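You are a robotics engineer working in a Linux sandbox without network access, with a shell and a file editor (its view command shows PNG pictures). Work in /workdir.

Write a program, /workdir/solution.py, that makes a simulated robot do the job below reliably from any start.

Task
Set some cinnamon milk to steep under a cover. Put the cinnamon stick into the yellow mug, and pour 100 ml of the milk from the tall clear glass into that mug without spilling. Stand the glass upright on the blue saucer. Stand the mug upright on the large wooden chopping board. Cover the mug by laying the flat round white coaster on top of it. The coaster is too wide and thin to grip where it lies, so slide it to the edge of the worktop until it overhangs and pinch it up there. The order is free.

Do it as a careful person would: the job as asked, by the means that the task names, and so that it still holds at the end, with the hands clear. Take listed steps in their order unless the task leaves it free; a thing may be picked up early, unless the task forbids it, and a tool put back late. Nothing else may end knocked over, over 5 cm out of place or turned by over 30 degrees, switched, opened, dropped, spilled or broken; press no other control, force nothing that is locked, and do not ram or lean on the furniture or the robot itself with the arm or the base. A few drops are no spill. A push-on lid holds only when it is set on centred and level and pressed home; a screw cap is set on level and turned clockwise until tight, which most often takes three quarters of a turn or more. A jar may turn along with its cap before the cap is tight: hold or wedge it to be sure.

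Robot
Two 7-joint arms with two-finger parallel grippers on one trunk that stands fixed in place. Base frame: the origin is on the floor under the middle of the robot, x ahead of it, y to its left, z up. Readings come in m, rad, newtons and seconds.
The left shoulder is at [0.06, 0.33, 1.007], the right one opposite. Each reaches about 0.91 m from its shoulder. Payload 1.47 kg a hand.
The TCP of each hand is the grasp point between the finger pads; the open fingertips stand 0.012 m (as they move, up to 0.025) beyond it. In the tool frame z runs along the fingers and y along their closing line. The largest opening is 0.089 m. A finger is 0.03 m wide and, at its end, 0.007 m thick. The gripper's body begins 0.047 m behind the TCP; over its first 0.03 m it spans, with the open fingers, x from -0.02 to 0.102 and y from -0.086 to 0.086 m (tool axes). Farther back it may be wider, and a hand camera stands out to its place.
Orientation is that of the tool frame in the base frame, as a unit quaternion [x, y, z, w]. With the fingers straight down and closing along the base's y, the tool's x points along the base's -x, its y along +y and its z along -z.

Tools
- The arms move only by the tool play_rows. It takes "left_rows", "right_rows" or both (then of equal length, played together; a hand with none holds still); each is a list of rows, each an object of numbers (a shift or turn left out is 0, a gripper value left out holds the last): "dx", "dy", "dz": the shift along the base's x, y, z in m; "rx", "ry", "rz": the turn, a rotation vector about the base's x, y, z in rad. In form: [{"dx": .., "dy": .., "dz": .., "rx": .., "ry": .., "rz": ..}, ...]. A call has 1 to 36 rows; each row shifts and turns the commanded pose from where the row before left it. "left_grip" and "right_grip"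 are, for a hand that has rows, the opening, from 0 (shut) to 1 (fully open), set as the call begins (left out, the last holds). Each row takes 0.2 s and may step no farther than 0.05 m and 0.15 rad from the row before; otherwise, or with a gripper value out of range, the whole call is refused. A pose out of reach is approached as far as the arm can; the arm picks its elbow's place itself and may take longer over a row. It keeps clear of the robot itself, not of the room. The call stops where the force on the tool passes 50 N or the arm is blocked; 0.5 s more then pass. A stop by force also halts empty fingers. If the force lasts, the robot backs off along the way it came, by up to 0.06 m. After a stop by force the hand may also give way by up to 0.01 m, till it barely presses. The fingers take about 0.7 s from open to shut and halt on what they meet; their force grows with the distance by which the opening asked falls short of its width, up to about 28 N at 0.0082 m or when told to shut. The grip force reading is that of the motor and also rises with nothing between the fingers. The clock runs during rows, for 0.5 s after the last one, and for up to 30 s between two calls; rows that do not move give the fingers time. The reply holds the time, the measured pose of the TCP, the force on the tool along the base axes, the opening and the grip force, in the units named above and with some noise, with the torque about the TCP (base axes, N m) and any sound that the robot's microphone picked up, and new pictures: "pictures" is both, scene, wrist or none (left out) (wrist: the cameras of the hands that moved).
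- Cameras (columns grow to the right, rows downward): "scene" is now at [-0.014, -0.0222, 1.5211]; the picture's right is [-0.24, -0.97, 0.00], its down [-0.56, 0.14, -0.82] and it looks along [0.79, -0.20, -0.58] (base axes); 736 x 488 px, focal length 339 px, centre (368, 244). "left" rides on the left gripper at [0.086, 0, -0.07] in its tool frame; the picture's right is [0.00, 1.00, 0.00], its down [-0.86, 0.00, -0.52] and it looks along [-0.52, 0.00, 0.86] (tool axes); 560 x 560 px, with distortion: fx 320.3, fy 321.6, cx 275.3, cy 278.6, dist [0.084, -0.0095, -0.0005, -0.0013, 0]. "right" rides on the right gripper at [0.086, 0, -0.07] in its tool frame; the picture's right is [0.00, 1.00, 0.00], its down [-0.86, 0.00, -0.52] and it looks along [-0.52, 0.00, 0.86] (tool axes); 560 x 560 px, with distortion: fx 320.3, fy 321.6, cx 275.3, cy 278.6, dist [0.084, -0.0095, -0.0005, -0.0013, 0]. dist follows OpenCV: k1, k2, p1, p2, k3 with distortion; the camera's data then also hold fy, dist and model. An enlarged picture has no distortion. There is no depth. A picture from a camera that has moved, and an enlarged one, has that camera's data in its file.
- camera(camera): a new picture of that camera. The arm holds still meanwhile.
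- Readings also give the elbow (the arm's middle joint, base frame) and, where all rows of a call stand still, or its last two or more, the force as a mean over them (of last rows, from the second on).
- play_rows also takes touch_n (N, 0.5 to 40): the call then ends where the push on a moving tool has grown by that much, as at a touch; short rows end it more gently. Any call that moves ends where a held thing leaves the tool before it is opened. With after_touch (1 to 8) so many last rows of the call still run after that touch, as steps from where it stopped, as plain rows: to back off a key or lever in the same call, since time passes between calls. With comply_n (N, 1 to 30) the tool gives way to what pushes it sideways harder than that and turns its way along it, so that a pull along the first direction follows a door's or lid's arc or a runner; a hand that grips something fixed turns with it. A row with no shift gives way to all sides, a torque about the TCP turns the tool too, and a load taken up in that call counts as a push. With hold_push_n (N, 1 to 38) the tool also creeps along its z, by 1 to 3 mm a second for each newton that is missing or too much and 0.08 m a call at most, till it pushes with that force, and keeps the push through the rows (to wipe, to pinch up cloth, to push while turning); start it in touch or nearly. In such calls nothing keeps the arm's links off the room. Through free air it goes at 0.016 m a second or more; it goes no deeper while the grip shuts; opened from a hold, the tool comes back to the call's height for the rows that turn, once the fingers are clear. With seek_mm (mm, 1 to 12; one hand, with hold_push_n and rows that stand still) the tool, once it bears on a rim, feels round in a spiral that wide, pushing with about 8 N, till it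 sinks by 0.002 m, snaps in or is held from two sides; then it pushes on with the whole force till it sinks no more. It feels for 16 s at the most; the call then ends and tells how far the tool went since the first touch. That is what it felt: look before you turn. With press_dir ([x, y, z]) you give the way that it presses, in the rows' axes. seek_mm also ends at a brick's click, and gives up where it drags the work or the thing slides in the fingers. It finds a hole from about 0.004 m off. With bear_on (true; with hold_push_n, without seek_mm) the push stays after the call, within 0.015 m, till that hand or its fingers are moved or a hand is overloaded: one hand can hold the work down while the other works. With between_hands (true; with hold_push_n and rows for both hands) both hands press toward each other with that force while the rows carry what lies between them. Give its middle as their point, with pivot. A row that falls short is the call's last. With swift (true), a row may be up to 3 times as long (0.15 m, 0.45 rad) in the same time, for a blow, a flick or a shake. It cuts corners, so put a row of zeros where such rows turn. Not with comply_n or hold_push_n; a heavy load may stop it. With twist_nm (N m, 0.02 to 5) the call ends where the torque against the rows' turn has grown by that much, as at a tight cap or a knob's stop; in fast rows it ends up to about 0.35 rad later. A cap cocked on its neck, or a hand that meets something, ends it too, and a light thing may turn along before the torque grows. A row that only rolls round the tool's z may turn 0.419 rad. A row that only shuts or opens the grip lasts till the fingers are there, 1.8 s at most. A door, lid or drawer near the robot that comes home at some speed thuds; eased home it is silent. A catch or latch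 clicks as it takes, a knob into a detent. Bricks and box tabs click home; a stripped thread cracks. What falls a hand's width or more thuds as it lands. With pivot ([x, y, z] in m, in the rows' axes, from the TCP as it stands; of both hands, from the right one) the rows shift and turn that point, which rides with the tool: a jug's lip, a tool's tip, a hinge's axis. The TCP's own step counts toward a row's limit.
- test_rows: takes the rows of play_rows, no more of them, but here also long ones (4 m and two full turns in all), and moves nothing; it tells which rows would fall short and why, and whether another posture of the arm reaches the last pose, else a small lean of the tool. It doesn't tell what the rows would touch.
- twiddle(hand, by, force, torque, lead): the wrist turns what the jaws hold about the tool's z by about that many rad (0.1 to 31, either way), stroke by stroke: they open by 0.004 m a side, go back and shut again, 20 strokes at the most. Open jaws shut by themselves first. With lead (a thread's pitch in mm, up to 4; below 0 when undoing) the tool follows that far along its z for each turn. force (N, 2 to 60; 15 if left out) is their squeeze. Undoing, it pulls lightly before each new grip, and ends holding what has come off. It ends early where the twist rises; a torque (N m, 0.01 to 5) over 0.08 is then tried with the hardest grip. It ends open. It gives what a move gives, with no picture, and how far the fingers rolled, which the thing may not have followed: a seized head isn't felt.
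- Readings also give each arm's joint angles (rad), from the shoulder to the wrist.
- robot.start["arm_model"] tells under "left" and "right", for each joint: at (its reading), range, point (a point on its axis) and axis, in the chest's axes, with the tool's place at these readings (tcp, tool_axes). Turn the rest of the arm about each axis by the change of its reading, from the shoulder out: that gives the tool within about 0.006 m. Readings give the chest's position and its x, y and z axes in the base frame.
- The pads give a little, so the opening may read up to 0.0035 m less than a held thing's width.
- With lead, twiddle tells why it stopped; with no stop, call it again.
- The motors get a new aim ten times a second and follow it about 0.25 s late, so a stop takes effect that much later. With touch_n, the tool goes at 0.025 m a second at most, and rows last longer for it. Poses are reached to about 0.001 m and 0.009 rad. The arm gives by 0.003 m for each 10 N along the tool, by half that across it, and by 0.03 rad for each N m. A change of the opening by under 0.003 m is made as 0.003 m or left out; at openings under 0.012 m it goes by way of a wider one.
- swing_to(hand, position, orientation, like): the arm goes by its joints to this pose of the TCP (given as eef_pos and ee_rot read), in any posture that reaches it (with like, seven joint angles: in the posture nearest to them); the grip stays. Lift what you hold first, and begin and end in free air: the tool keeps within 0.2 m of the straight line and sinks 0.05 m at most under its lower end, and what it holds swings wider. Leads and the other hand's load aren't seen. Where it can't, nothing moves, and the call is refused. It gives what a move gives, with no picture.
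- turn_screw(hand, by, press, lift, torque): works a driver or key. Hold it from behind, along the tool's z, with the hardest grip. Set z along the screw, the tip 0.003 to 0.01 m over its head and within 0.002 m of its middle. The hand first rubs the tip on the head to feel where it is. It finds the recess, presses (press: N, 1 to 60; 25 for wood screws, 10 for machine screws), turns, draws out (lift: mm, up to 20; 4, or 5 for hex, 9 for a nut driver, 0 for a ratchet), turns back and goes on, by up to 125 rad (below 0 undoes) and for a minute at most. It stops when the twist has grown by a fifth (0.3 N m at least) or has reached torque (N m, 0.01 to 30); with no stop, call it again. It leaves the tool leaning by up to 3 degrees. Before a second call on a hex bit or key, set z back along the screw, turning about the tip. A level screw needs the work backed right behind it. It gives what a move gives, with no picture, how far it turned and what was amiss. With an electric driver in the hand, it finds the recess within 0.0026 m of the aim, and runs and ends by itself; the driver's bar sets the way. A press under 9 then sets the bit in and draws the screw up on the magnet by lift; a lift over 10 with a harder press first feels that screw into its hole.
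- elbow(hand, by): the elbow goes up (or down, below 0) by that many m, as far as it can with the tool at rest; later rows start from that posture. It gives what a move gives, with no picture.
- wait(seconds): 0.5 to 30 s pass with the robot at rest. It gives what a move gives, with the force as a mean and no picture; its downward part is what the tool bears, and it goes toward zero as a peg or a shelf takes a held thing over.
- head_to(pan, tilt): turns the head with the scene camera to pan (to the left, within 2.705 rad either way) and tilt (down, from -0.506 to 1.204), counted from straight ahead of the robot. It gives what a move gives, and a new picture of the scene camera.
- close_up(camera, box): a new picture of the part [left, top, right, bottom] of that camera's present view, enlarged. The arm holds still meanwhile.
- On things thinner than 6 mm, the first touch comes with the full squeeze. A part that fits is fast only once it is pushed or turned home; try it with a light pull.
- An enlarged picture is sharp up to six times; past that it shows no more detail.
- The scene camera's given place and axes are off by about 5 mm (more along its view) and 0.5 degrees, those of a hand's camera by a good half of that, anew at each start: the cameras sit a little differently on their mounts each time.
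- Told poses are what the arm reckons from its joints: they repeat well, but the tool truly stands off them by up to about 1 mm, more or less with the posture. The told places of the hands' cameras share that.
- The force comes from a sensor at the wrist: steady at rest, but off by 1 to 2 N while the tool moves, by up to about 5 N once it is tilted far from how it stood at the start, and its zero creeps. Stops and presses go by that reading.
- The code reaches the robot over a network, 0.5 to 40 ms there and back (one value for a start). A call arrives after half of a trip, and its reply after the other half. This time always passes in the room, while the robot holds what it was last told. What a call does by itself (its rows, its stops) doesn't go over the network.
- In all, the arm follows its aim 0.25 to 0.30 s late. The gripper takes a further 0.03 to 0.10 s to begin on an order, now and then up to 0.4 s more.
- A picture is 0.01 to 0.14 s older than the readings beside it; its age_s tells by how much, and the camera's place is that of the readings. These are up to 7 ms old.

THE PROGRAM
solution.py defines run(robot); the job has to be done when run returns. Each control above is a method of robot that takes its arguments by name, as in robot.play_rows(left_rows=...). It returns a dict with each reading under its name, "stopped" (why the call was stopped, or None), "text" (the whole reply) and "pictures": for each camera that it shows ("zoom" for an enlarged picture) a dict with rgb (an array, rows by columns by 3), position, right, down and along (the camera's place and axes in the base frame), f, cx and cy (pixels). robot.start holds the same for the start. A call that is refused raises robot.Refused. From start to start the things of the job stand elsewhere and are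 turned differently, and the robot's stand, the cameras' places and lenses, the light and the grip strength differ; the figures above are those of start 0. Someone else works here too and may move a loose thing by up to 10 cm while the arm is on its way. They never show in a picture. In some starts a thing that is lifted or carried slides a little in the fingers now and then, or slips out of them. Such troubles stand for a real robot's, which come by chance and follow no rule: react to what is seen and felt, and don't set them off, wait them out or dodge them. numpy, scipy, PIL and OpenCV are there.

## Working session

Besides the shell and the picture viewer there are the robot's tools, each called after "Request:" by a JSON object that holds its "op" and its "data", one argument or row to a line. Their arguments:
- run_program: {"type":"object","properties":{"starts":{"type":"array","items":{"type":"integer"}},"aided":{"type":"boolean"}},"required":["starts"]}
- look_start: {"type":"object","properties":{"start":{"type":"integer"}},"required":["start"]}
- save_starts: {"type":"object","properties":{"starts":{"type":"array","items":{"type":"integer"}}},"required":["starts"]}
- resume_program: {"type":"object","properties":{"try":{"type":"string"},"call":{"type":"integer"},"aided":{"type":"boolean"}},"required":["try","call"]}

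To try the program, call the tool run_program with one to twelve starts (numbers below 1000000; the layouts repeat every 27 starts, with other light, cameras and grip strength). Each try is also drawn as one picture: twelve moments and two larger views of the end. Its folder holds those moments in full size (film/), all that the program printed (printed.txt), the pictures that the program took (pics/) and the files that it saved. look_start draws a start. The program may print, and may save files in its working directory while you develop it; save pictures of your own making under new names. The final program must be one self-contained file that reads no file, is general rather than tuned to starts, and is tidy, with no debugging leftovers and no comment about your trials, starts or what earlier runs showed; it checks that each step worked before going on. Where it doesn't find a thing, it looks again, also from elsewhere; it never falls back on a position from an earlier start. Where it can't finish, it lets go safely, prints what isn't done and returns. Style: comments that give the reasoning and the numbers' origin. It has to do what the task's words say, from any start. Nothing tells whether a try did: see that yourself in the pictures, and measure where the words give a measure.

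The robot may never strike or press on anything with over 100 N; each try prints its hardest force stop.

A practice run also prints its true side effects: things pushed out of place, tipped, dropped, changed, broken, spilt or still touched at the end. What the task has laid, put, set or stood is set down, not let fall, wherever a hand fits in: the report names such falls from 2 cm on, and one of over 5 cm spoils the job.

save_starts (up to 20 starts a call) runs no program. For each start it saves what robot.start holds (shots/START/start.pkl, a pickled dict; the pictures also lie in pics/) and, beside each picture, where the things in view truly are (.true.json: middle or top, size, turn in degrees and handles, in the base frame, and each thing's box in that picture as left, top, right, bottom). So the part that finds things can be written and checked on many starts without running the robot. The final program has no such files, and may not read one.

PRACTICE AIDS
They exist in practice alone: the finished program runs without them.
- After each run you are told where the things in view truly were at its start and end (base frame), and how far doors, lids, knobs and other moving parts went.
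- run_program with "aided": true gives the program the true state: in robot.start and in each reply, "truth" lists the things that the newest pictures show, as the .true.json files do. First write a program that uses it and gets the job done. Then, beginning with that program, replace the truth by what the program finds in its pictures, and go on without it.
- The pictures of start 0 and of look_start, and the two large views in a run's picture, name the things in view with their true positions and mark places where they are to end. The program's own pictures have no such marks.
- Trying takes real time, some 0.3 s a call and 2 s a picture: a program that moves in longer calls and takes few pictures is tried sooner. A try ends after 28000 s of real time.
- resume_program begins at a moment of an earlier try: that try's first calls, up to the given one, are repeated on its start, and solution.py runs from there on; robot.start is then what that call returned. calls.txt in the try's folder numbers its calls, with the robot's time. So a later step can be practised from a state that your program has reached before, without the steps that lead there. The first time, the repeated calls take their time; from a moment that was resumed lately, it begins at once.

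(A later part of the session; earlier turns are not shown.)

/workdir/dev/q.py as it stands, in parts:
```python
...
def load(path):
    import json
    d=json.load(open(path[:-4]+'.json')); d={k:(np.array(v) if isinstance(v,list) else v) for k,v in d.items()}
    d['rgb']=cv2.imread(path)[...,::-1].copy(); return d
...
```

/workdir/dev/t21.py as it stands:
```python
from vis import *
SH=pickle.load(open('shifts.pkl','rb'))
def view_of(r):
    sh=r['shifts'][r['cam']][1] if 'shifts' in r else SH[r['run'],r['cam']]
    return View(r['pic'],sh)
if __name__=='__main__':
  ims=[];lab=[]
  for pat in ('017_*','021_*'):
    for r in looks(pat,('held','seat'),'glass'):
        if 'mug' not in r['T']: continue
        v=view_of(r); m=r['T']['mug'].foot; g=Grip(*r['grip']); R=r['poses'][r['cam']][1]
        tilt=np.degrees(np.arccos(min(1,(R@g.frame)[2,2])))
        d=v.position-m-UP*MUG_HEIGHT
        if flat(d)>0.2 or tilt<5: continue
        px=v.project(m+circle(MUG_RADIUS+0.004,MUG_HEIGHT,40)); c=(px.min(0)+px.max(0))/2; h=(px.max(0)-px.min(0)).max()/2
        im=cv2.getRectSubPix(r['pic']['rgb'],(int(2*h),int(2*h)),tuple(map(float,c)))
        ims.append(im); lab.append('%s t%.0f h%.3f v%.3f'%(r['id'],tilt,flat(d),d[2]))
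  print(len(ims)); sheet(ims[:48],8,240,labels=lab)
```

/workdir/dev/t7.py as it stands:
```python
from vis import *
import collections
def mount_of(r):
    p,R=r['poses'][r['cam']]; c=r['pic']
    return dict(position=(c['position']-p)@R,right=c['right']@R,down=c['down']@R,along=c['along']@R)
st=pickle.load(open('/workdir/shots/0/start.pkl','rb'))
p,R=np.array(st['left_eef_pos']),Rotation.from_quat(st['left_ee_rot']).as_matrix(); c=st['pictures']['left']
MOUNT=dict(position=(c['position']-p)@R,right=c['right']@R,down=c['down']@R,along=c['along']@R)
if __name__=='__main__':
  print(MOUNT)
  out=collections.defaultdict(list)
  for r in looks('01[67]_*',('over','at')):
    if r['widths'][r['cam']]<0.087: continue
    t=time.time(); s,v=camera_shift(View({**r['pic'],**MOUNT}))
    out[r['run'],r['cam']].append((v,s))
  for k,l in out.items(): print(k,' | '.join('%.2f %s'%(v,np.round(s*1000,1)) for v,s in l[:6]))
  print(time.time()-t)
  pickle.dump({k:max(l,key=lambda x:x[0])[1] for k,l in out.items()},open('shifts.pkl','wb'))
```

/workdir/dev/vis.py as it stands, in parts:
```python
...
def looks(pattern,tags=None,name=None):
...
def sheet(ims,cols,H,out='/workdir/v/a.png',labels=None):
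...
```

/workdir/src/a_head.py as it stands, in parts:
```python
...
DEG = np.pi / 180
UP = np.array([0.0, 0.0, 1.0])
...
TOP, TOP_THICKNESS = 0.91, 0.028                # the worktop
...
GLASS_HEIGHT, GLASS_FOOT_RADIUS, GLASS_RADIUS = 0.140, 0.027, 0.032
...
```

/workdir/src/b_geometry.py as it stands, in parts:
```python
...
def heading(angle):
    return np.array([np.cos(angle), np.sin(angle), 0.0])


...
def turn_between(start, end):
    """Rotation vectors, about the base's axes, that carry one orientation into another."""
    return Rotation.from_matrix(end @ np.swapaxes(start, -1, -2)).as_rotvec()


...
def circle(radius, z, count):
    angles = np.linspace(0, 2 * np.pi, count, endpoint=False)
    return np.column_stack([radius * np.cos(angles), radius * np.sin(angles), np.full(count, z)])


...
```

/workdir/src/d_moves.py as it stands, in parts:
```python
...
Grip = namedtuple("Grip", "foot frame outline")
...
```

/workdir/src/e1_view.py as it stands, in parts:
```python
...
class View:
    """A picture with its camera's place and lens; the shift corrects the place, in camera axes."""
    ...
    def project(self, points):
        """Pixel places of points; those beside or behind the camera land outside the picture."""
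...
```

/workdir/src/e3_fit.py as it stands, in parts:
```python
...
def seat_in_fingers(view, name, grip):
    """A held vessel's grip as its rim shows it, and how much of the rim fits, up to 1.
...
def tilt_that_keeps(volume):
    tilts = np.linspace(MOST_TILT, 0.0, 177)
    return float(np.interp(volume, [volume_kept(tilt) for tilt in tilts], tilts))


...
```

```bash
cd /workdir/dev; export OMP_NUM_THREADS=1; cat > t25.py <<'EOF'
from vis import *
from t7 import MOUNT
SH=pickle.load(open('shifts.pkl','rb'))
KEPT={'0':(154,89.2),'1':(165.1,79.1),'23':(142.3,77.7),'3':(139.2,79.8),'5':(184.3,82.7),'6':(143.9,87),'9':(153.2,92.1)}
last=None
for r in looks('017_*',('held','seat'),'glass'):
    s=r['run'].split('start')[1]
    if s not in KEPT: continue
    if s!=last: last=s; c0=None; print('\nstart',s,KEPT[s],'equiv tilt %.1f'%(tilt_that_keeps(KEPT[s][1])/DEG))
    p,R=r['poses'][r['cam']]; g=Grip(*r['grip']); sh=SH[r['run'],r['cam']]
    v=View({**r['pic'],**MOUNT},sh); v.clear[int(v.centre[1]+v.focal[1]*np.tan(37*DEG)):]=0
    g2,val=seat_in_fingers(v,'glass',g); t=[t for t in r['truth'] or [] if 'glass' in t['name']]
    c=(g2.foot+g2.frame[:,2]*GLASS_HEIGHT)@g.frame
    if c0 is None: c0=c
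    lean=R[2]@g.frame
    print(r['id'],'t=%.0f'%r['time'],'model %.1f slant %.0f'%(np.degrees(np.arccos(min(1,lean[2]))),np.degrees(np.arctan2(-lean[1],-lean[0]))),'true',t and t[0].get('tilt'),'rim',np.round((c-c0)*1000,1),'seat %.1f'%(turn_between(g.frame,g2.frame)[1]/DEG),'%.2f'%val,'w',r['widths'][r['cam']])
EOF
python t25.py
```

```text
start 0 (154, 89.2) equiv tilt 72.7
017_0:13 t=76 model 0.1 slant -126 true 0 rim [0. 0. 0.] seat -0.2 0.74 w 0.0588
017_0:14 t=78 model 0.1 slant 18 true 0 rim [-0. -0.  0.] seat -0.2 0.70 w 0.0588
017_0:15 t=109 model 0.2 slant 133 true 0 rim [ 0.  0. -0.] seat -0.2 0.85 w 0.0588
017_0:17 t=114 model 30.1 slant -45 true 30 rim [-0. -0. -0.] seat -0.1 0.82 w 0.0588
017_0:18 t=118 model 45.0 slant -45 true 45 rim [-0. -0. -0.] seat 1.2 0.88 w 0.0588
017_0:19 t=122 model 55.1 slant -45 true 55 rim [-0. -0. -0.] seat -0.1 0.79 w 0.0588
017_0:20 t=125 model 60.2 slant -45 true 60 rim [-0.1 -0.  -0. ] seat 0.2 0.84 w 0.0588
017_0:21 t=135 model 73.7 slant -45 true 74 rim [-0.1 -0.  -0. ] seat -0.0 0.64 w 0.0588
017_0:22 t=140 model 55.1 slant -45 true 55 rim [-0.2 -0.1 -0. ] seat 0.1 0.79 w 0.0588
017_0:23 t=146 model 0.2 slant -94 true 0 rim [-0.2 -0.  -0. ] seat 0.0 0.83 w 0.0588
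017_0:24 t=146 model 0.2 slant -94 true 0 rim [-0.2 -0.  -0. ] seat 0.0 0.83 w 0.0588
017_0:25 t=177 model 0.4 slant 15 true 0 rim [-0.2 -0.1  0.2] seat 0.0 0.62 w 0.0588

start 1 (165.1, 79.1) equiv tilt 74.0
017_1:13 t=72 model 0.3 slant 75 true 0 rim [0. 0. 0.] seat 0.1 0.74 w 0.0597
017_1:14 t=73 model 0.3 slant 75 true 0 rim [-0. -0.  0.] seat 0.0 0.74 w 0.0597
017_1:15 t=98 model 0.3 slant 81 true 0 rim [-0.  0. -0.] seat 0.5 0.86 w 0.0597
017_1:17 t=104 model 29.8 slant 27 true 30 rim [-0.   0.  -0.1] seat 0.0 0.87 w 0.0597
017_1:18 t=108 model 44.9 slant 28 true 45 rim [-0.   0.  -0.1] seat 0.1 0.74 w 0.0597
017_1:19 t=111 model 55.3 slant 28 true 55 rim [-0.1  0.  -0.1] seat 0.9 0.70 w 0.0597
017_1:20 t=114 model 59.8 slant 28 true 60 rim [-0.1  0.  -0.1] seat 0.2 0.58 w 0.0597
017_1:21 t=124 model 74.4 slant 28 true 74 rim [-0.2  0.  -0.1] seat 0.4 0.67 w 0.0597
017_1:22 t=129 model 55.0 slant 28 true 55 rim [-0.3  0.  -0.1] seat 0.5 0.68 w 0.0597
017_1:23 t=136 model 0.1 slant 33 true 0 rim [-0.3  0.  -0.1] seat 1.3 0.82 w 0.0597
017_1:24 t=136 model 0.1 slant 33 true 0 rim [-0.3  0.  -0.1] seat 1.3 0.82 w 0.0597
017_1:25 t=165 model 0.1 slant -120 true 1 rim [-0.1 -0.1 -1.3] seat 0.1 0.72 w 0.0591

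start 23 (142.3, 77.7) equiv tilt 74.2
017_23:25 t=131 model 0.1 slant -1 true 0 rim [0. 0. 0.] seat -0.1 0.71 w 0.0589
017_23:26 t=132 model 0.3 slant -114 true 0 rim [-0.1 -0.   0. ] seat 0.0 0.70 w 0.0589
017_23:27 t=156 model 0.3 slant 60 true 0 rim [-0.5 -0.  -0. ] seat 0.2 0.60 w 0.0589
017_23:29 t=161 model 29.9 slant -28 true 30 rim [-0.1 -0.  -0. ] seat 0.1 0.83 w 0.0589
017_23:30 t=165 model 45.0 slant -28 true 45 rim [-0.1 -0.  -0. ] seat 0.0 0.71 w 0.0589
017_23:31 t=168 model 55.1 slant -28 true 55 rim [-0.1 -0.   0.2] seat 0.1 0.63 w 0.0589
017_23:32 t=172 model 59.7 slant -28 true 60 rim [-0.1 -0.   0.2] seat 0.1 0.64 w 0.0589
017_23:33 t=181 model 74.4 slant -28 true 74 rim [-0.2 -0.1  0.2] seat 0.7 0.65 w 0.0589
017_23:34 t=186 model 54.9 slant -28 true 55 rim [-0.3 -0.1  0.3] seat 0.4 0.63 w 0.0589
017_23:35 t=192 model 0.1 slant -24 true 0 rim [-0.9 -0.1 -0. ] seat 0.6 0.67 w 0.0589
017_23:36 t=192 model 0.1 slant -24 true 0 rim [-0.9 -0.1 -0. ] seat 0.6 0.66 w 0.0589
017_23:37 t=220 model 0.5 slant 123 true 1 rim [-0.4 -0.  -0. ] seat 0.4 0.70 w 0.0589

start 3 (139.2, 79.8) equiv tilt 73.9
017_3:13 t=81 model 0.2 slant -73 true 0 rim [0. 0. 0.] seat -0.4 0.72 w 0.0591
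017_3:14 t=82 model 0.1 slant -2 true 0 rim [-0.  0. -0.] seat 0.3 0.71 w 0.0591
017_3:15 t=86 model 0.0 slant -11 true 0 rim [ -0.8  -0.  -30.8] seat -0.6 1.00 w 0.0608
017_3:16 t=86 model 0.0 slant -11 true 0 rim [ -0.8  -0.  -30.8] seat -0.6 1.00 w 0.0608
017_3:17 t=88 model 0.1 slant -2 true 0 rim [ -0.8  -0.  -30.6] seat -0.6 1.00 w 0.0605
017_3:18 t=91 model 0.1 slant -2 true 0 rim [ -0.8  -0.  -30.6] seat -0.5 1.00 w 0.0605
017_3:19 t=95 model 0.5 slant 177 true 1 rim [ -0.8  -0.  -30.6] seat 0.0 1.00 w 0.0605
017_3:25 t=135 model 0.1 slant 53 true 0 rim [-0.9 -0.1  0.6] seat 0.0 0.72 w 0.0575
017_3:26 t=137 model 0.1 slant 28 true 0 rim [-1.  -0.1  0.6] seat 0.3 0.72 w 0.0575
017_3:27 t=163 model 0.1 slant -158 true 0 rim [-0.3 -0.1 -5.8] seat -0.2 0.96 w 0.0567
017_3:29 t=169 model 30.1 slant -28 true 30 rim [-0.3 -0.1 -5.8] seat 0.0 0.77 w 0.0567
017_3:30 t=172 model 44.8 slant -28 true 45 rim [-0.3 -0.1 -5.8] seat 0.0 0.76 w 0.0567
017_3:31 t=176 model 54.9 slant -28 true 55 rim [-0.3 -0.1 -5.8] seat 0.0 0.73 w 0.0567
017_3:32 t=179 model 60.3 slant -28 true 61 rim [-0.2 -0.1 -5.5] seat 0.0 0.72 w 0.0567
017_3:33 t=189 model 73.9 slant -28 true 74 rim [-0.2 -0.1 -5.7] seat -0.0 0.70 w 0.0567
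017_3:34 t=194 model 55.0 slant -28 true 55 rim [-0.2 -0.1 -5.5] seat 0.0 0.68 w 0.0567
017_3:35 t=200 model 0.3 slant 112 true 0 rim [-0.3 -0.1 -5.8] seat -0.1 0.94 w 0.0567
017_3:36 t=200 model 0.3 slant 112 true 0 rim [-0.3 -0.1 -5.8] seat -0.1 0.94 w 0.0567
017_3:37 t=218 model 0.2 slant -51 true 0 rim [-0.3 -0.1 -5.8] seat -0.1 0.75 w 0.0567

start 5 (184.3, 82.7) equiv tilt 73.5
017_5:13 t=75 model 0.2 slant -172 true 0 rim [0. 0. 0.] seat -0.5 0.57 w 0.0573
017_5:14 t=76 model 0.1 slant -178 true 0 rim [-0.1 -0.  -0. ] seat -0.1 0.59 w 0.0573
017_5:15 t=104 model 0.1 slant 160 true 0 rim [-0.1 -0.   0.1] seat -0.1 0.75 w 0.0573
017_5:17 t=110 model 30.2 slant -45 true 30 rim [-0.1 -0.  -0.2] seat -0.0 0.67 w 0.0573
017_5:18 t=113 model 44.9 slant -45 true 45 rim [-0.2 -0.  -0.2] seat 0.1 0.68 w 0.0573
017_5:19 t=117 model 55.0 slant -45 true 55 rim [-0.2 -0.1 -0.1] seat 0.0 0.65 w 0.0573
017_5:20 t=120 model 59.9 slant -45 true 60 rim [-0.1 -0.1 -0.1] seat 0.0 0.68 w 0.0573
017_5:21 t=130 model 73.9 slant -45 true 74 rim [-0.2 -0.1 -0.1] seat 0.1 0.69 w 0.0573
017_5:22 t=135 model 55.4 slant -45 true 55 rim [-0.3 -0.1 -0.2] seat 0.0 0.71 w 0.0573
017_5:23 t=141 model 0.3 slant -166 true 1 rim [-0.3 -0.1  0.2] seat 0.2 0.74 w 0.0573
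017_5:24 t=141 model 0.3 slant -166 true 1 rim [-0.3 -0.1  0.2] seat 0.2 0.74 w 0.0573
017_5:25 t=170 model 0.2 slant 15 true 0 rim [-0.4 -0.1  0.1] seat 0.2 0.74 w 0.0573

start 6 (143.9, 87) equiv tilt 73.0
017_6:23 t=130 model 0.2 slant 117 true 0 rim [0. 0. 0.] seat -0.3 0.74 w 0.0585
017_6:24 t=132 model 0.4 slant 59 true 0 rim [-0.  0.  0.] seat -0.1 0.74 w 0.0585
017_6:25 t=159 model 0.2 slant -57 true 0 rim [ 0. -0. -0.] seat -0.1 0.93 w 0.0585
017_6:27 t=164 model 29.9 slant -28 true 30 rim [ 0. -0. -0.] seat -0.0 0.81 w 0.0585
017_6:28 t=168 model 45.3 slant -28 true 45 rim [ 0.3 -0.6 -0.1] seat 1.2 0.66 w 0.0576
017_6:29 t=172 model 54.9 slant -28 true 54 rim [ 0.3 -0.6 -0.1] seat 0.9 0.70 w 0.0576
017_6:30 t=176 model 60.1 slant -28 true 59 rim [ 1.1 -0.9 -0.2] seat 1.8 0.70 w 0.0567
017_6:31 t=185 model 73.9 slant -28 true 73 rim [ 0.9 -0.9 -0.2] seat 1.8 0.69 w 0.0567
017_6:32 t=190 model 55.2 slant -28 true 54 rim [ 0.9 -1.  -0.2] seat 2.0 0.64 w 0.0567
017_6:33 t=196 model 0.4 slant -151 true 2 rim [ 0.8 -0.9 -0.4] seat 1.9 0.77 w 0.0567
017_6:34 t=196 model 0.4 slant -151 true 2 rim [ 0.8 -0.9 -0.4] seat 1.9 0.77 w 0.0567
017_6:35 t=215 model 0.4 slant 66 true 2 rim [ 0.9 -0.9 -0.3] seat 0.0 0.63 w 0.0567

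start 9 (153.2, 92.1) equiv tilt 72.3
017_9:13 t=77 model 0.2 slant 86 true 0 rim [0. 0. 0.] seat -0.2 0.76 w 0.0567
017_9:14 t=78 model 0.2 slant 86 true 0 rim [ 0.1 -0.   0.2] seat 0.5 0.73 w 0.0567
017_9:15 t=97 model 0.2 slant 134 true 0 rim [ 0.   0.1 -0. ] seat 0.5 0.84 w 0.0567
017_9:17 t=103 model 30.0 slant -28 true 30 rim [-0.   0.1 -0.1] seat 0.0 0.80 w 0.0567
017_9:18 t=106 model 45.0 slant -28 true 45 rim [-0.1  0.1 -0.1] seat 0.0 0.73 w 0.0567
017_9:19 t=110 model 54.8 slant -28 true 55 rim [-0.1  0.1  0.2] seat 0.0 0.60 w 0.0567
017_9:20 t=114 model 60.1 slant -28 true 60 rim [-0.3  0.2  0.2] seat 0.0 0.66 w 0.0567
017_9:21 t=123 model 73.9 slant -28 true 73 rim [-0.5  0.3  0.2] seat 0.0 0.77 w 0.0567
017_9:22 t=128 model 55.4 slant -28 true 55 rim [-0.6  0.3  0.3] seat 0.0 0.68 w 0.0567
017_9:23 t=134 model 0.3 slant -169 true 1 rim [-0.6  0.4  0.2] seat 1.3 0.69 w 0.0567
017_9:24 t=134 model 0.3 slant -169 true 1 rim [-0.6  0.4  0.2] seat 1.3 0.68 w 0.0567
017_9:25 t=160 model 0.3 slant 77 true 1 rim [-0.6  0.3 -0.1] seat 1.2 0.72 w 0.0567
```

```bash
cd /workdir; sed -n '150,400p' runs/021_start4/trace.txt | grep -v "^  sight" ; cat runs/021_start4/printed.txt; echo; grep -n "TROUBLE\|STEP\|convey\|stood\|begin" runs/021_start0/trace.txt | cut -c1-150; cat runs/021_start0/printed.txt
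```

```text
STEP slide_coaster 251.4
PIC 41 scene survey t=260.8
PIC 42 zoom survey t=260.8
PIC 43 scene survey t=263.3
PIC 44 zoom survey t=263.3
PIC 45 scene survey t=265.8
PIC 46 zoom survey t=265.8
PIC 47 scene survey t=268.0
PIC 48 zoom survey t=268.0
begin left 0.0799 [-0.3439 -1.1578  0.1742  2.6828  0.4045  0.6736 -0.3002] 1
PIC 49 left look_out/look_round/hand_views t=273.8
begin left 0.0584 [-0.2792 -0.6792  0.6998  2.3043  0.9853  0.5465 -0.6976] 1
PIC 50 left look_out/look_round/hand_views t=278.5
STEP slide_coaster 278.5
begin left 1.2943 [ 0.2831 -0.1604 -0.0134  1.6586 -0.0021  1.6435  0.0021] 1
PIC 51 left slide_coaster/reach/look_round/hand_views t=286.2
PIC 52 left slide_coaster/reach/find/look_at/hand_views t=288.8
  edge 0.4762 0.1556
press [ 0.     -0.0004 -0.0005] [-0.2, 0.1, 0.7]
drawn None [ 0.0025 -0.0005 -0.0004] [3.5, 0.2, 5.7]
begin left 0.0654 [ 1.2973 -1.4337 -0.3739  2.6249 -1.0706  1.2194  0.803 ] 1
PIC 53 left slide_coaster/look_out/look_round/hand_views t=305.5
STEP cover_mug 305.5
begin right 1.0577 [ 0.5988  0.0437  0.7276  2.0457 -1.8085  1.2207  0.5436] 1
PIC 54 right cover_mug/reach/look_round/hand_views t=318.0
PIC 55 right cover_mug/reach/find/look_at/hand_views t=321.2
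grip coaster 0.0067 27.5
PIC 56 right cover_mug/moved/look_at/hand_views t=336.3
laid True [ 0.0002  0.0004 -0.0003] [0.1, 0.8, 0.2]
PIC 57 scene survey t=355.5
PIC 58 zoom survey t=355.5
PIC 59 scene survey t=358.1
PIC 60 zoom survey t=358.1
PIC 61 scene survey t=360.6
PIC 62 zoom survey t=360.6
PIC 63 scene survey t=362.7
PIC 64 zoom survey t=362.7
begin left 0.0801 [-0.3445 -1.1634  0.1732  2.6844  0.404   0.6778 -0.3001] 1
PIC 65 left look_out/look_round/hand_views t=367.9
begin left 0.0591 [-0.2804 -0.6781  0.7011  2.3032  0.9855  0.5461 -0.6977] 1
PIC 66 left look_out/look_round/hand_views t=372.1
END 374.7 cpu 35.2155 {'saucer': [0.5698, 0.3729, 0.91], 'board': [0.7247, -0.0846, 0.91], 'mug': [0.6234, -0.0331, 0.928], 'glass': [0.5724, 0.3721, 0.915], 'coaster': [0.622, -0.0324, 1.02]}
Trouble: neither arm has a clear way.
Done: about 99 ml of milk steep with the stick under the coaster.

34:begin left 0.0894 [-0.3144  0.4578  0.8929  1.4025  0.3839  0.7136 -0.9529] 1
43:begin right 0.1084 [-0.2503 -0.1157  0.1283  1.8995  0.9693  0.8944 -1.3389] 1
49:STEP mug_to_board 29.1
50:begin right 1.7212 [-0.6294  0.0975  0.1903  1.7984  1.3128  1.1098 -1.7687] 1
63:convey mug False 56.8 [-0.3, 0.4, -2.1] 25.0
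64:PIC 15 right mug_to_board/deliver/convey/secure/regard/seat/hand_views t=56.8
71:stood mug [ 0.0006  0.0003 -0.0017] [-0.1, 0.5, 0.7]
76:STEP pour_milk 70.9
77:begin right 2.6616 [ 0.1928  0.2791  0.2285  1.6014  1.3251  0.6085 -1.6023] 1
87:convey glass False 122.5 [-0.2, 0.4, -3.0] 28.1
88:PIC 24 right pour_milk/convey/secure/regard/seat/hand_views t=122.5
92:TROUBLE the right arm has no clear way on from where it is 122.5
131:begin left 0.0709 [-0.2032 -1.1606  0.3502  2.6253  0.7883  0.7849 -0.5801] 1
138:begin right 0.0634 [-1.4879 -0.8649  0.8391  2.2634  1.2577  0.7801 -0.8391] 1
143:begin right 0.1018 [-0.2061  0.3568  0.6249  1.427   0.6065  0.7601 -1.0727] 1
148:begin left 0.0625 [-0.296  -1.0248  0.429   2.5576  0.8628  0.7067 -0.6242] 1
154:begin right 0.0857 [-0.2377  0.5653  0.8433  1.2503  0.2741  0.7406 -0.882 ] 1
158:begin right 0.089 [ 1.3635 -1.2203 -0.5627  2.5129 -1.2029  1.048   0.8358] 1
164:begin right 0.0505 [ 1.6495 -0.6478 -1.1361  2.0206 -1.2135  0.6395  0.7951] 1
168:begin right 0.0626 [ 1.0333  0.4698 -0.0844  1.2834  0.0755  0.4305 -0.044 ] 1
171:begin left 0.0664 [-1.5457 -0.6987  1.0878  2.0556  1.2513  0.6806 -0.8154] 1
174:begin right 0.0736 [-0.4794 -1.005   0.198   2.6315  0.4159  0.5675 -0.3046] 1
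181:begin right 0.0576 [-1.5457 -0.699   1.0878  2.0555  1.2511  0.6807 -0.815 ] 2
186:begin left 0.0636 [-1.7369 -0.9446  0.7788  2.3219  1.2667  0.8407 -0.8471] 1
189:begin left 0.0975 [-0.8379  0.2384  0.105   1.4991  0.865   0.8449 -1.2103] 1
192:begin right 0.0638 [-1.7369 -0.9447  0.7788  2.3218  1.2665  0.8408 -0.8466] 1
197:begin right 0.0976 [-0.8378  0.2383  0.1051  1.4993  0.865   0.8449 -1.2102] 1
202:STEP stick_to_mug 235.5
203:begin right 1.0989 [-1.0209  1.0243  1.8417  1.6942 -1.1022  0.9036  0.1534] 2
216:TROUBLE the right arm was stopped: stopped (right hand): the force on the tool passed its limit at 50 N (the readings are from after the stop); th
249:begin left 0.0728 [-0.2042 -1.1701  0.345   2.6294  0.7831  0.7909 -0.5771] 1
255:begin right 0.0909 [-0.9827 -0.5255  0.8333  2.1358 -0.3895  0.6655  1.0006] 1
260:STEP pour_milk 303.7
261:begin right 2.7356 [-0.778  -0.4981  0.072   2.3909  1.4132  0.8875 -1.7104] 1
275:convey glass False 332.7 [-0.3, -0.2, -3.1] 27.9
276:PIC 70 right pour_milk/convey/secure/regard/seat/hand_views t=332.7
280:TROUBLE the right arm has no clear way on from where it is 332.7
319:begin left 0.0707 [-0.2097 -1.1608  0.3501  2.6254  0.7882  0.785  -0.58  ] 1
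325:begin right 0.0629 [-1.4884 -0.8645  0.8394  2.2631  1.2577  0.7797 -0.839 ] 1
330:STEP pour_milk 368.6
331:begin right 2.5391 [-0.9262 -0.3846  0.1225  2.297   1.449   0.8534 -1.73  ] 1
345:convey glass False 388.9 [-0.1, 0.0, -2.9] 24.3
346:PIC 89 right pour_milk/convey/secure/regard/seat/hand_views t=388.9
358:TROUBLE the glass has slid in the fingers 399.8
361:convey glass False 401.2 [0.2, 0.1, -2.9] 24.1
362:PIC 96 right put_down/convey/regard/seat/hand_views t=401.2
364:stood glass [ 0.0002 -0.0006 -0.0009] [0.0, -0.3, -2.2]
401:begin left 0.0705 [-0.2102 -1.1604  0.3503  2.6252  0.7885  0.7847 -0.5802] 1
407:begin right 0.0893 [-0.9919 -0.5638  0.8342  2.1563 -0.3393  0.6596  0.9659] 1
412:STEP pour_milk 434.9
413:begin right 2.6265 [ 0.7762 -1.0874 -1.201   2.1808 -0.1072  0.5485 -0.9429] 1
427:convey glass False 458.1 [-0.6, 0.2, -3.0] 28.0
428:PIC 112 right pour_milk/convey/secure/regard/seat/hand_views t=458.1
432:TROUBLE the right arm has no clear way on from where it is 458.1
471:begin left 0.0705 [-0.2111 -1.157   0.3522  2.6237  0.7903  0.7826 -0.5812] 1
477:begin right 0.0634 [-1.4883 -0.8648  0.8392  2.2633  1.2577  0.78   -0.8391] 1
482:STEP pour_milk 494.1
483:begin right 2.4523 [-0.7972 -0.2805  0.0245  2.2089  1.4368  0.7774 -1.7328] 1
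497:convey glass False 516.1 [-0.5, 0.0, -3.0] 27.6
498:PIC 131 right pour_milk/convey/secure/regard/seat/hand_views t=516.1
502:TROUBLE the right arm has no clear way on from where it is 516.1
541:begin left 0.0704 [-0.2099 -1.1613  0.3498  2.6256  0.7879  0.7853 -0.5799] 1
547:begin right 0.0629 [-1.4876 -0.8668  0.8377  2.2647  1.2581  0.7815 -0.8393] 1
552:STEP pour_milk 552.9
553:begin right 2.5267 [-0.9315 -0.377   0.1233  2.2906  1.4501  0.8499 -1.7308] 1
567:convey glass False 572.9 [-0.4, 0.2, -2.6] 27.4
568:PIC 150 right pour_milk/convey/secure/regard/seat/hand_views t=572.9
589:TROUBLE the glass has slid in the fingers 614.3
592:convey glass False 616.5 [-0.4, 0.1, -1.9] 28.1
593:PIC 160 right put_down/convey/regard/seat/hand_views t=616.5
595:stood glass [-0.0006  0.0001 -0.0007] [-0.1, 0.0, 0.6]
632:begin left 0.0702 [-0.2101 -1.1594  0.3508  2.6248  0.789   0.7841 -0.5805] 1
638:begin right 0.0892 [-0.9929 -0.5667  0.8342  2.1579 -0.3356  0.6592  0.9633] 1
643:STEP pour_milk 652.1
644:begin right 2.6358 [ 0.7774 -1.0917 -1.1992  2.1835 -0.1137  0.5493 -0.9379] 1
658:convey glass False 675.5 [-0.4, 0.1, -2.3] 28.0
659:PIC 176 right pour_milk/convey/secure/regard/seat/hand_views t=675.5
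694:convey glass False 776.0 [-0.5, 0.5, -2.2] 28.0
695:PIC 188 right pour_milk/deliver/convey/secure/regard/seat/hand_views t=776.0
702:stood glass [-0.      0.0001  0.0011] [-0.3, 0.4, 0.3]
706:STEP slide_coaster 788.8
707:begin right 1.598 [ 0.7737 -0.1723 -0.3583  1.6579 -0.0603  1.6452  0.0543] 1
715:begin right 0.0623 [ 1.362  -1.4114 -0.395   2.6154 -1.0875  1.2005  0.8072] 1
719:STEP cover_mug 813.9
720:begin right 1.377 [ 1.2704 -0.4606 -0.0221  2.5323 -1.5656  1.6008  0.5011] 1
763:begin left 0.071 [-0.2087 -1.1652  0.3477  2.6273  0.7858  0.7878 -0.5787] 1
769:begin right 0.0893 [-0.992  -0.559   0.8342  2.1537 -0.3456  0.6602  0.9703] 1
Trouble: the right arm has no clear way on from where it is.
Trouble: the right arm has no clear way on from where it is.
Trouble: the right arm has no clear way on from where it is.
Trouble: the right arm has no clear way on from where it is.
The glass is not to be seen.
Trouble: the right arm was stopped: stopped (right hand): the force on the tool passed its limit at 50 N (the readings are from after the stop); the commanded pose is now the measured one.
Trouble: the right arm has no clear way on from where it is.
Trouble: the right arm has no clear way on from where it is.
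Trouble: the right arm has no clear way on from where it is.
Trouble: the right arm has no clear way on from where it is.
Trouble: the glass has slid in the fingers.
Trouble: the right arm has no clear way on from where it is.
Trouble: the right arm has no clear way on from where it is.
Trouble: the right arm has no clear way on from where it is.
Trouble: the right arm has no clear way on from where it is.
Trouble: the right arm has no clear way on from where it is.
Trouble: the right arm has no clear way on from where it is.
Trouble: the right arm has no clear way on from where it is.
Trouble: the right arm has no clear way on from where it is.
Trouble: the glass has slid in the fingers.
Done: about 99 ml of milk steep with the stick under the coaster.
```

```bash
cd /workdir; sed -n '150,400p' runs/021_start4/trace.txt | grep  "sight\|PIC\|STEP\|edge" | cut -c1-120; cat dev/plantest2.py
```

```text
  sight coaster 0.1238 0.0052 [ 0.7099 -0.157   0.    ] 0.91
STEP slide_coaster 251.4
PIC 41 scene survey t=260.8
PIC 42 zoom survey t=260.8
  sight board 0.381 0.0421 [ 0.7646 -0.915   0.    ] 0.91
  sight saucer 0.2591 0.0213 [ 0.4616 -0.4501  0.    ] 0.91
  sight mug 0.2763 0.0259 [ 0.5818 -0.4622  0.    ] 0.91
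  sight glass 0.2144 0.0236 [ 0.5595 -0.3155  0.    ] 0.91
  sight coaster 0.1852 0.0248 [ 0.665  -0.3318  0.    ] 0.91
  sight stick 0.2482 0.0274 [ 0.6766 -0.4782  0.    ] 0.91
PIC 43 scene survey t=263.3
PIC 44 zoom survey t=263.3
  sight board 0.7587 0.025 [ 0.7243 -0.0847  0.    ] 0.91
  sight saucer 0.2524 0.024 [ 0.5738 -0.4258  0.    ] 0.91
  sight mug 0.8016 0.0231 [ 0.6238 -0.0342  0.    ] 0.928
  sight glass 0.24 0.0225 [ 0.5076 -0.3295  0.    ] 0.91
  sight coaster 0.1973 0.0378 [ 0.9804 -0.4316  0.    ] 0.91
  sight stick 0.0076 0.0309 [ 0.779  -0.4658  0.    ] 0.91
PIC 45 scene survey t=265.8
PIC 46 zoom survey t=265.8
  sight board 0.8144 0.0252 [ 0.7247 -0.0846  0.    ] 0.91
  sight saucer 0.789 0.023 [0.5703 0.3706 0.    ] 0.91
  sight mug 0.8073 0.0234 [ 0.6286 -0.0331  0.    ] 0.928
  sight glass 0.6615 0.0256 [0.5738 0.3728 0.    ] 0.915
  sight coaster 0.3823 0.0216 [0.6015 0.1815 0.    ] 0.91
  sight stick 0.0 0.0244 [0.6898 0.2    0.    ] 0.91
PIC 47 scene survey t=268.0
PIC 48 zoom survey t=268.0
  sight board -0.0956 0.0468 [0.7148 1.08   0.    ] 0.91
  sight saucer 0.8079 0.0229 [0.5736 0.3733 0.    ] 0.91
  sight mug -0.0406 0.035 [0.8878 0.3012 0.    ] 0.91
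  sight glass 0.6726 0.0253 [0.5768 0.3753 0.    ] 0.915
  sight coaster 0.157 0.0323 [0.5073 0.8497 0.    ] 0.91
  sight stick 0.0 0.0303 [0.6898 0.6    0.    ] 0.91
PIC 49 left look_out/look_round/hand_views t=273.8
  sight saucer 0.7733 0.0038 [0.5696 0.3727 0.    ] 0.91
  sight mug 0.1284 0.008 [0.8504 0.2937 0.    ] 0.91
  sight glass 0.7697 0.0035 [0.5721 0.3721 0.    ] 0.915
  sight coaster 0.4806 0.0046 [0.599  0.1822 0.    ] 0.91
PIC 50 left look_out/look_round/hand_views t=278.5
  sight board 0.9473 0.0048 [ 0.7194 -0.0845  0.    ] 0.91
  sight mug 0.8934 0.0035 [ 0.6234 -0.0331  0.    ] 0.928
STEP slide_coaster 278.5
PIC 51 left slide_coaster/reach/look_round/hand_views t=286.2
  sight saucer 0.8688 0.0036 [0.5716 0.3717 0.    ] 0.91
PIC 52 left slide_coaster/reach/find/look_at/hand_views t=288.8
  sight saucer 0.8273 0.0045 [0.5721 0.3716 0.    ] 0.91
  sight coaster 0.6525 0.0025 [0.5985 0.1815 0.    ] 0.91
  edge 0.4762 0.1556
PIC 53 left slide_coaster/look_out/look_round/hand_views t=305.5
  sight board 0.8871 0.0075 [ 0.7151 -0.0799  0.    ] 0.91
  sight saucer 0.7814 0.0044 [0.5697 0.3717 0.    ] 0.91
  sight mug 0.871 0.0064 [ 0.6225 -0.0309  0.    ] 0.928
  sight glass 0.8129 0.0045 [0.5728 0.3717 0.    ] 0.915
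  sight coaster 0.5094 0.0037 [0.503 0.182 0.   ] 0.91
STEP cover_mug 305.5
PIC 54 right cover_mug/reach/look_round/hand_views t=318.0
  sight board 0.8378 0.0103 [ 0.7197 -0.0698  0.    ] 0.91
PIC 55 right cover_mug/reach/find/look_at/hand_views t=321.2
  sight mug 0.3636 0.1197 [0.6666 0.0219 0.    ] 0.91
  sight coaster 0.4392 0.0052 [0.5047 0.1807 0.    ] 0.91
PIC 56 right cover_mug/moved/look_at/hand_views t=336.3
  sight mug 0.8988 0.0065 [ 0.6268 -0.0343  0.    ] 0.928
PIC 57 scene survey t=355.5
PIC 58 zoom survey t=355.5
  sight board 0.3887 0.0423 [ 0.771 -0.915  0.   ] 0.91
  sight saucer 0.2469 0.0274 [ 0.6572 -0.5004  0.    ] 0.91
  sight mug 0.2594 0.0263 [ 0.5986 -0.4588  0.    ] 0.91
  sight glass 0.2178 0.0393 [ 0.509  -0.8906  0.    ] 0.91
  sight coaster 0.1888 0.0248 [ 0.6656 -0.3316  0.    ] 0.91
  sight stick 0.2401 0.0274 [ 0.677  -0.4781  0.    ] 0.91
PIC 59 scene survey t=358.1
PIC 60 zoom survey t=358.1
  sight board 0.6221 0.0249 [ 0.7211 -0.0844  0.    ] 0.91
  sight saucer 0.2489 0.024 [ 0.5739 -0.4253  0.    ] 0.91
  sight mug 0.2979 0.0267 [ 0.6012 -0.445   0.    ] 0.91
  sight glass 0.2372 0.0225 [ 0.5079 -0.3288  0.    ] 0.91
  sight coaster 0.8127 0.0232 [ 0.622 -0.032  0.   ] 1.02
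  sight stick 0.0133 0.028 [ 0.6902 -0.4671  0.    ] 0.91
PIC 61 scene survey t=360.6
PIC 62 zoom survey t=360.6
  sight board 0.6592 0.0252 [ 0.7259 -0.0844  0.    ] 0.91
  sight saucer 0.791 0.023 [0.5704 0.3706 0.    ] 0.91
  sight mug 0.3473 0.0207 [ 0.551  -0.0762  0.    ] 0.91
  sight glass 0.6688 0.0256 [0.5734 0.3733 0.    ] 0.915
  sight coaster 0.9193 0.0234 [ 0.6269 -0.0306  0.    ] 1.02
  sight stick 0.0 0.0246 [0.6962 0.2    0.    ] 0.91
PIC 63 scene survey t=362.7
PIC 64 zoom survey t=362.7
  sight board -0.0881 0.0467 [0.7112 1.08   0.    ] 0.91
  sight saucer 0.8058 0.0229 [0.5737 0.3732 0.    ] 0.91
  sight mug -0.0413 0.036 [0.9098 0.3024 0.    ] 0.91
  sight glass 0.6676 0.0253 [0.5771 0.3754 0.    ] 0.915
  sight coaster 0.1685 0.0259 [0.7036 0.3269 0.    ] 0.91
  sight stick 0.0 0.0305 [0.6962 0.6    0.    ] 0.91
PIC 65 left look_out/look_round/hand_views t=367.9
  sight saucer 0.7859 0.0038 [0.5698 0.3729 0.    ] 0.91
  sight mug 0.2339 0.0081 [0.8502 0.2937 0.    ] 0.91
  sight glass 0.7757 0.0035 [0.5724 0.3721 0.    ] 0.915
  sight coaster 0.1204 0.0039 [0.5379 0.2417 0.    ] 0.91
PIC 66 left look_out/look_round/hand_views t=372.1
  sight board 0.6424 0.0048 [ 0.7147 -0.0842  0.    ] 0.91
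  sight mug 0.3053 0.0108 [ 0.8038 -0.4052  0.    ] 0.91
  sight coaster 0.8042 0.0035 [ 0.622  -0.0324  0.    ] 1.02
from plantest import *
def f(r): return '  none ' if not r else '%s%5.2f '%(r[0].hand[0],r[0].cost)+('p%2d q5 %4.1f '%(round(r[0].choice['pitch']/DEG),r[0].first[4]) if 'short' in r[0].choice else '')
print('   stick0  mug     stick   glass   slide   cover')
for s in map(int,sys.argv[1:]):
    st=pickle.load(open(f'/workdir/shots/{s}/start.pkl','rb'));arms={h:Arm(st,h) for h in HANDS}
    sc=scene_of(L[s]);m=Moves(sc,arms);o='%2d '%s
    o+=f(find(sc,arms,[m.reach_stick,m.take_stick,m.bring_stick,m.put_stick]))
    r=find(sc,arms,[P(m.reach_vessel,'mug'),P(m.take_vessel,'mug'),P(m.put_vessel,'mug',m.board_spots()),P(m.leave_vessel,'mug')]);o+=f(r)
    if not r: print(o);continue
    p=r[0]
    sc.things['mug']=Thing(p.choice['foot'],p.choice['azimuth']+p.choice['handle'])
    o+=f(find(sc,arms,[m.reach_stick,m.take_stick,m.bring_stick,m.put_stick]));del sc.things['stick']
    spot=sc.things['saucer'].foot+UP*SAUCER_WELL
    o+=f(find(sc,arms,[P(m.reach_vessel,'glass'),P(m.take_vessel,'glass'),m.bring_glass,m.tip_glass,P(m.put_vessel,'glass',[(spot,0)]),P(m.leave_vessel,'glass')]))
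    sc.things['glass']=Thing(spot,0)
    c=sc.things['coaster'].foot;end=c-sc.inward*(sc.depth(c)-OVERHANG_DEPTH)
    o+=f(find(sc,arms,[m.reach_coaster,P(m.slide_coaster,[(end,0)])]))
    sc.things['coaster']=Thing(end,0)
    o+=f(find(sc,arms,[m.reach_overhang,m.pinch_coaster,m.bring_coaster,m.lay_coaster]))
    print(o,flush=True)
```

```bash
cd /workdir/dev; export OMP_NUM_THREADS=1; cat > t26.py <<'EOF'
from vis import *
from t21 import view_of
ims=[];lab=[]
for r in looks('021_*'):
    if r['id'] in('021_4:17','021_4:52','021_4:53','021_4:55') or (r['run'].endswith('0') and 'slide_coaster' in r['stack'] and r['tag']=='look_at'):
        v=view_of(r); im=np.ascontiguousarray(r['pic']['rgb']); f=r['edge'][0]
        for e,z,c in((0.465,TOP,(255,0,0)),(0.465,TOP-0.028,(0,0,255))):
            for p in v.project(np.array([heading(f)*e+heading(f+np.pi/2)*a+UP*z for a in np.arange(-0.5,0.7,0.02)])): cv2.circle(im,tuple(int(x) for x in p),1,c,-1)
        ims.append(im);lab.append(r['id']+' %.3f'%(v.position@heading(f)))
sheet(ims,3,560,labels=lab)
EOF
python t26.py; grep -n "edge" ../runs/021_start0/trace.txt
```

```text
1:edge 0.0 0.4748 0.6224
712:  edge 0.4734 0.1985
```

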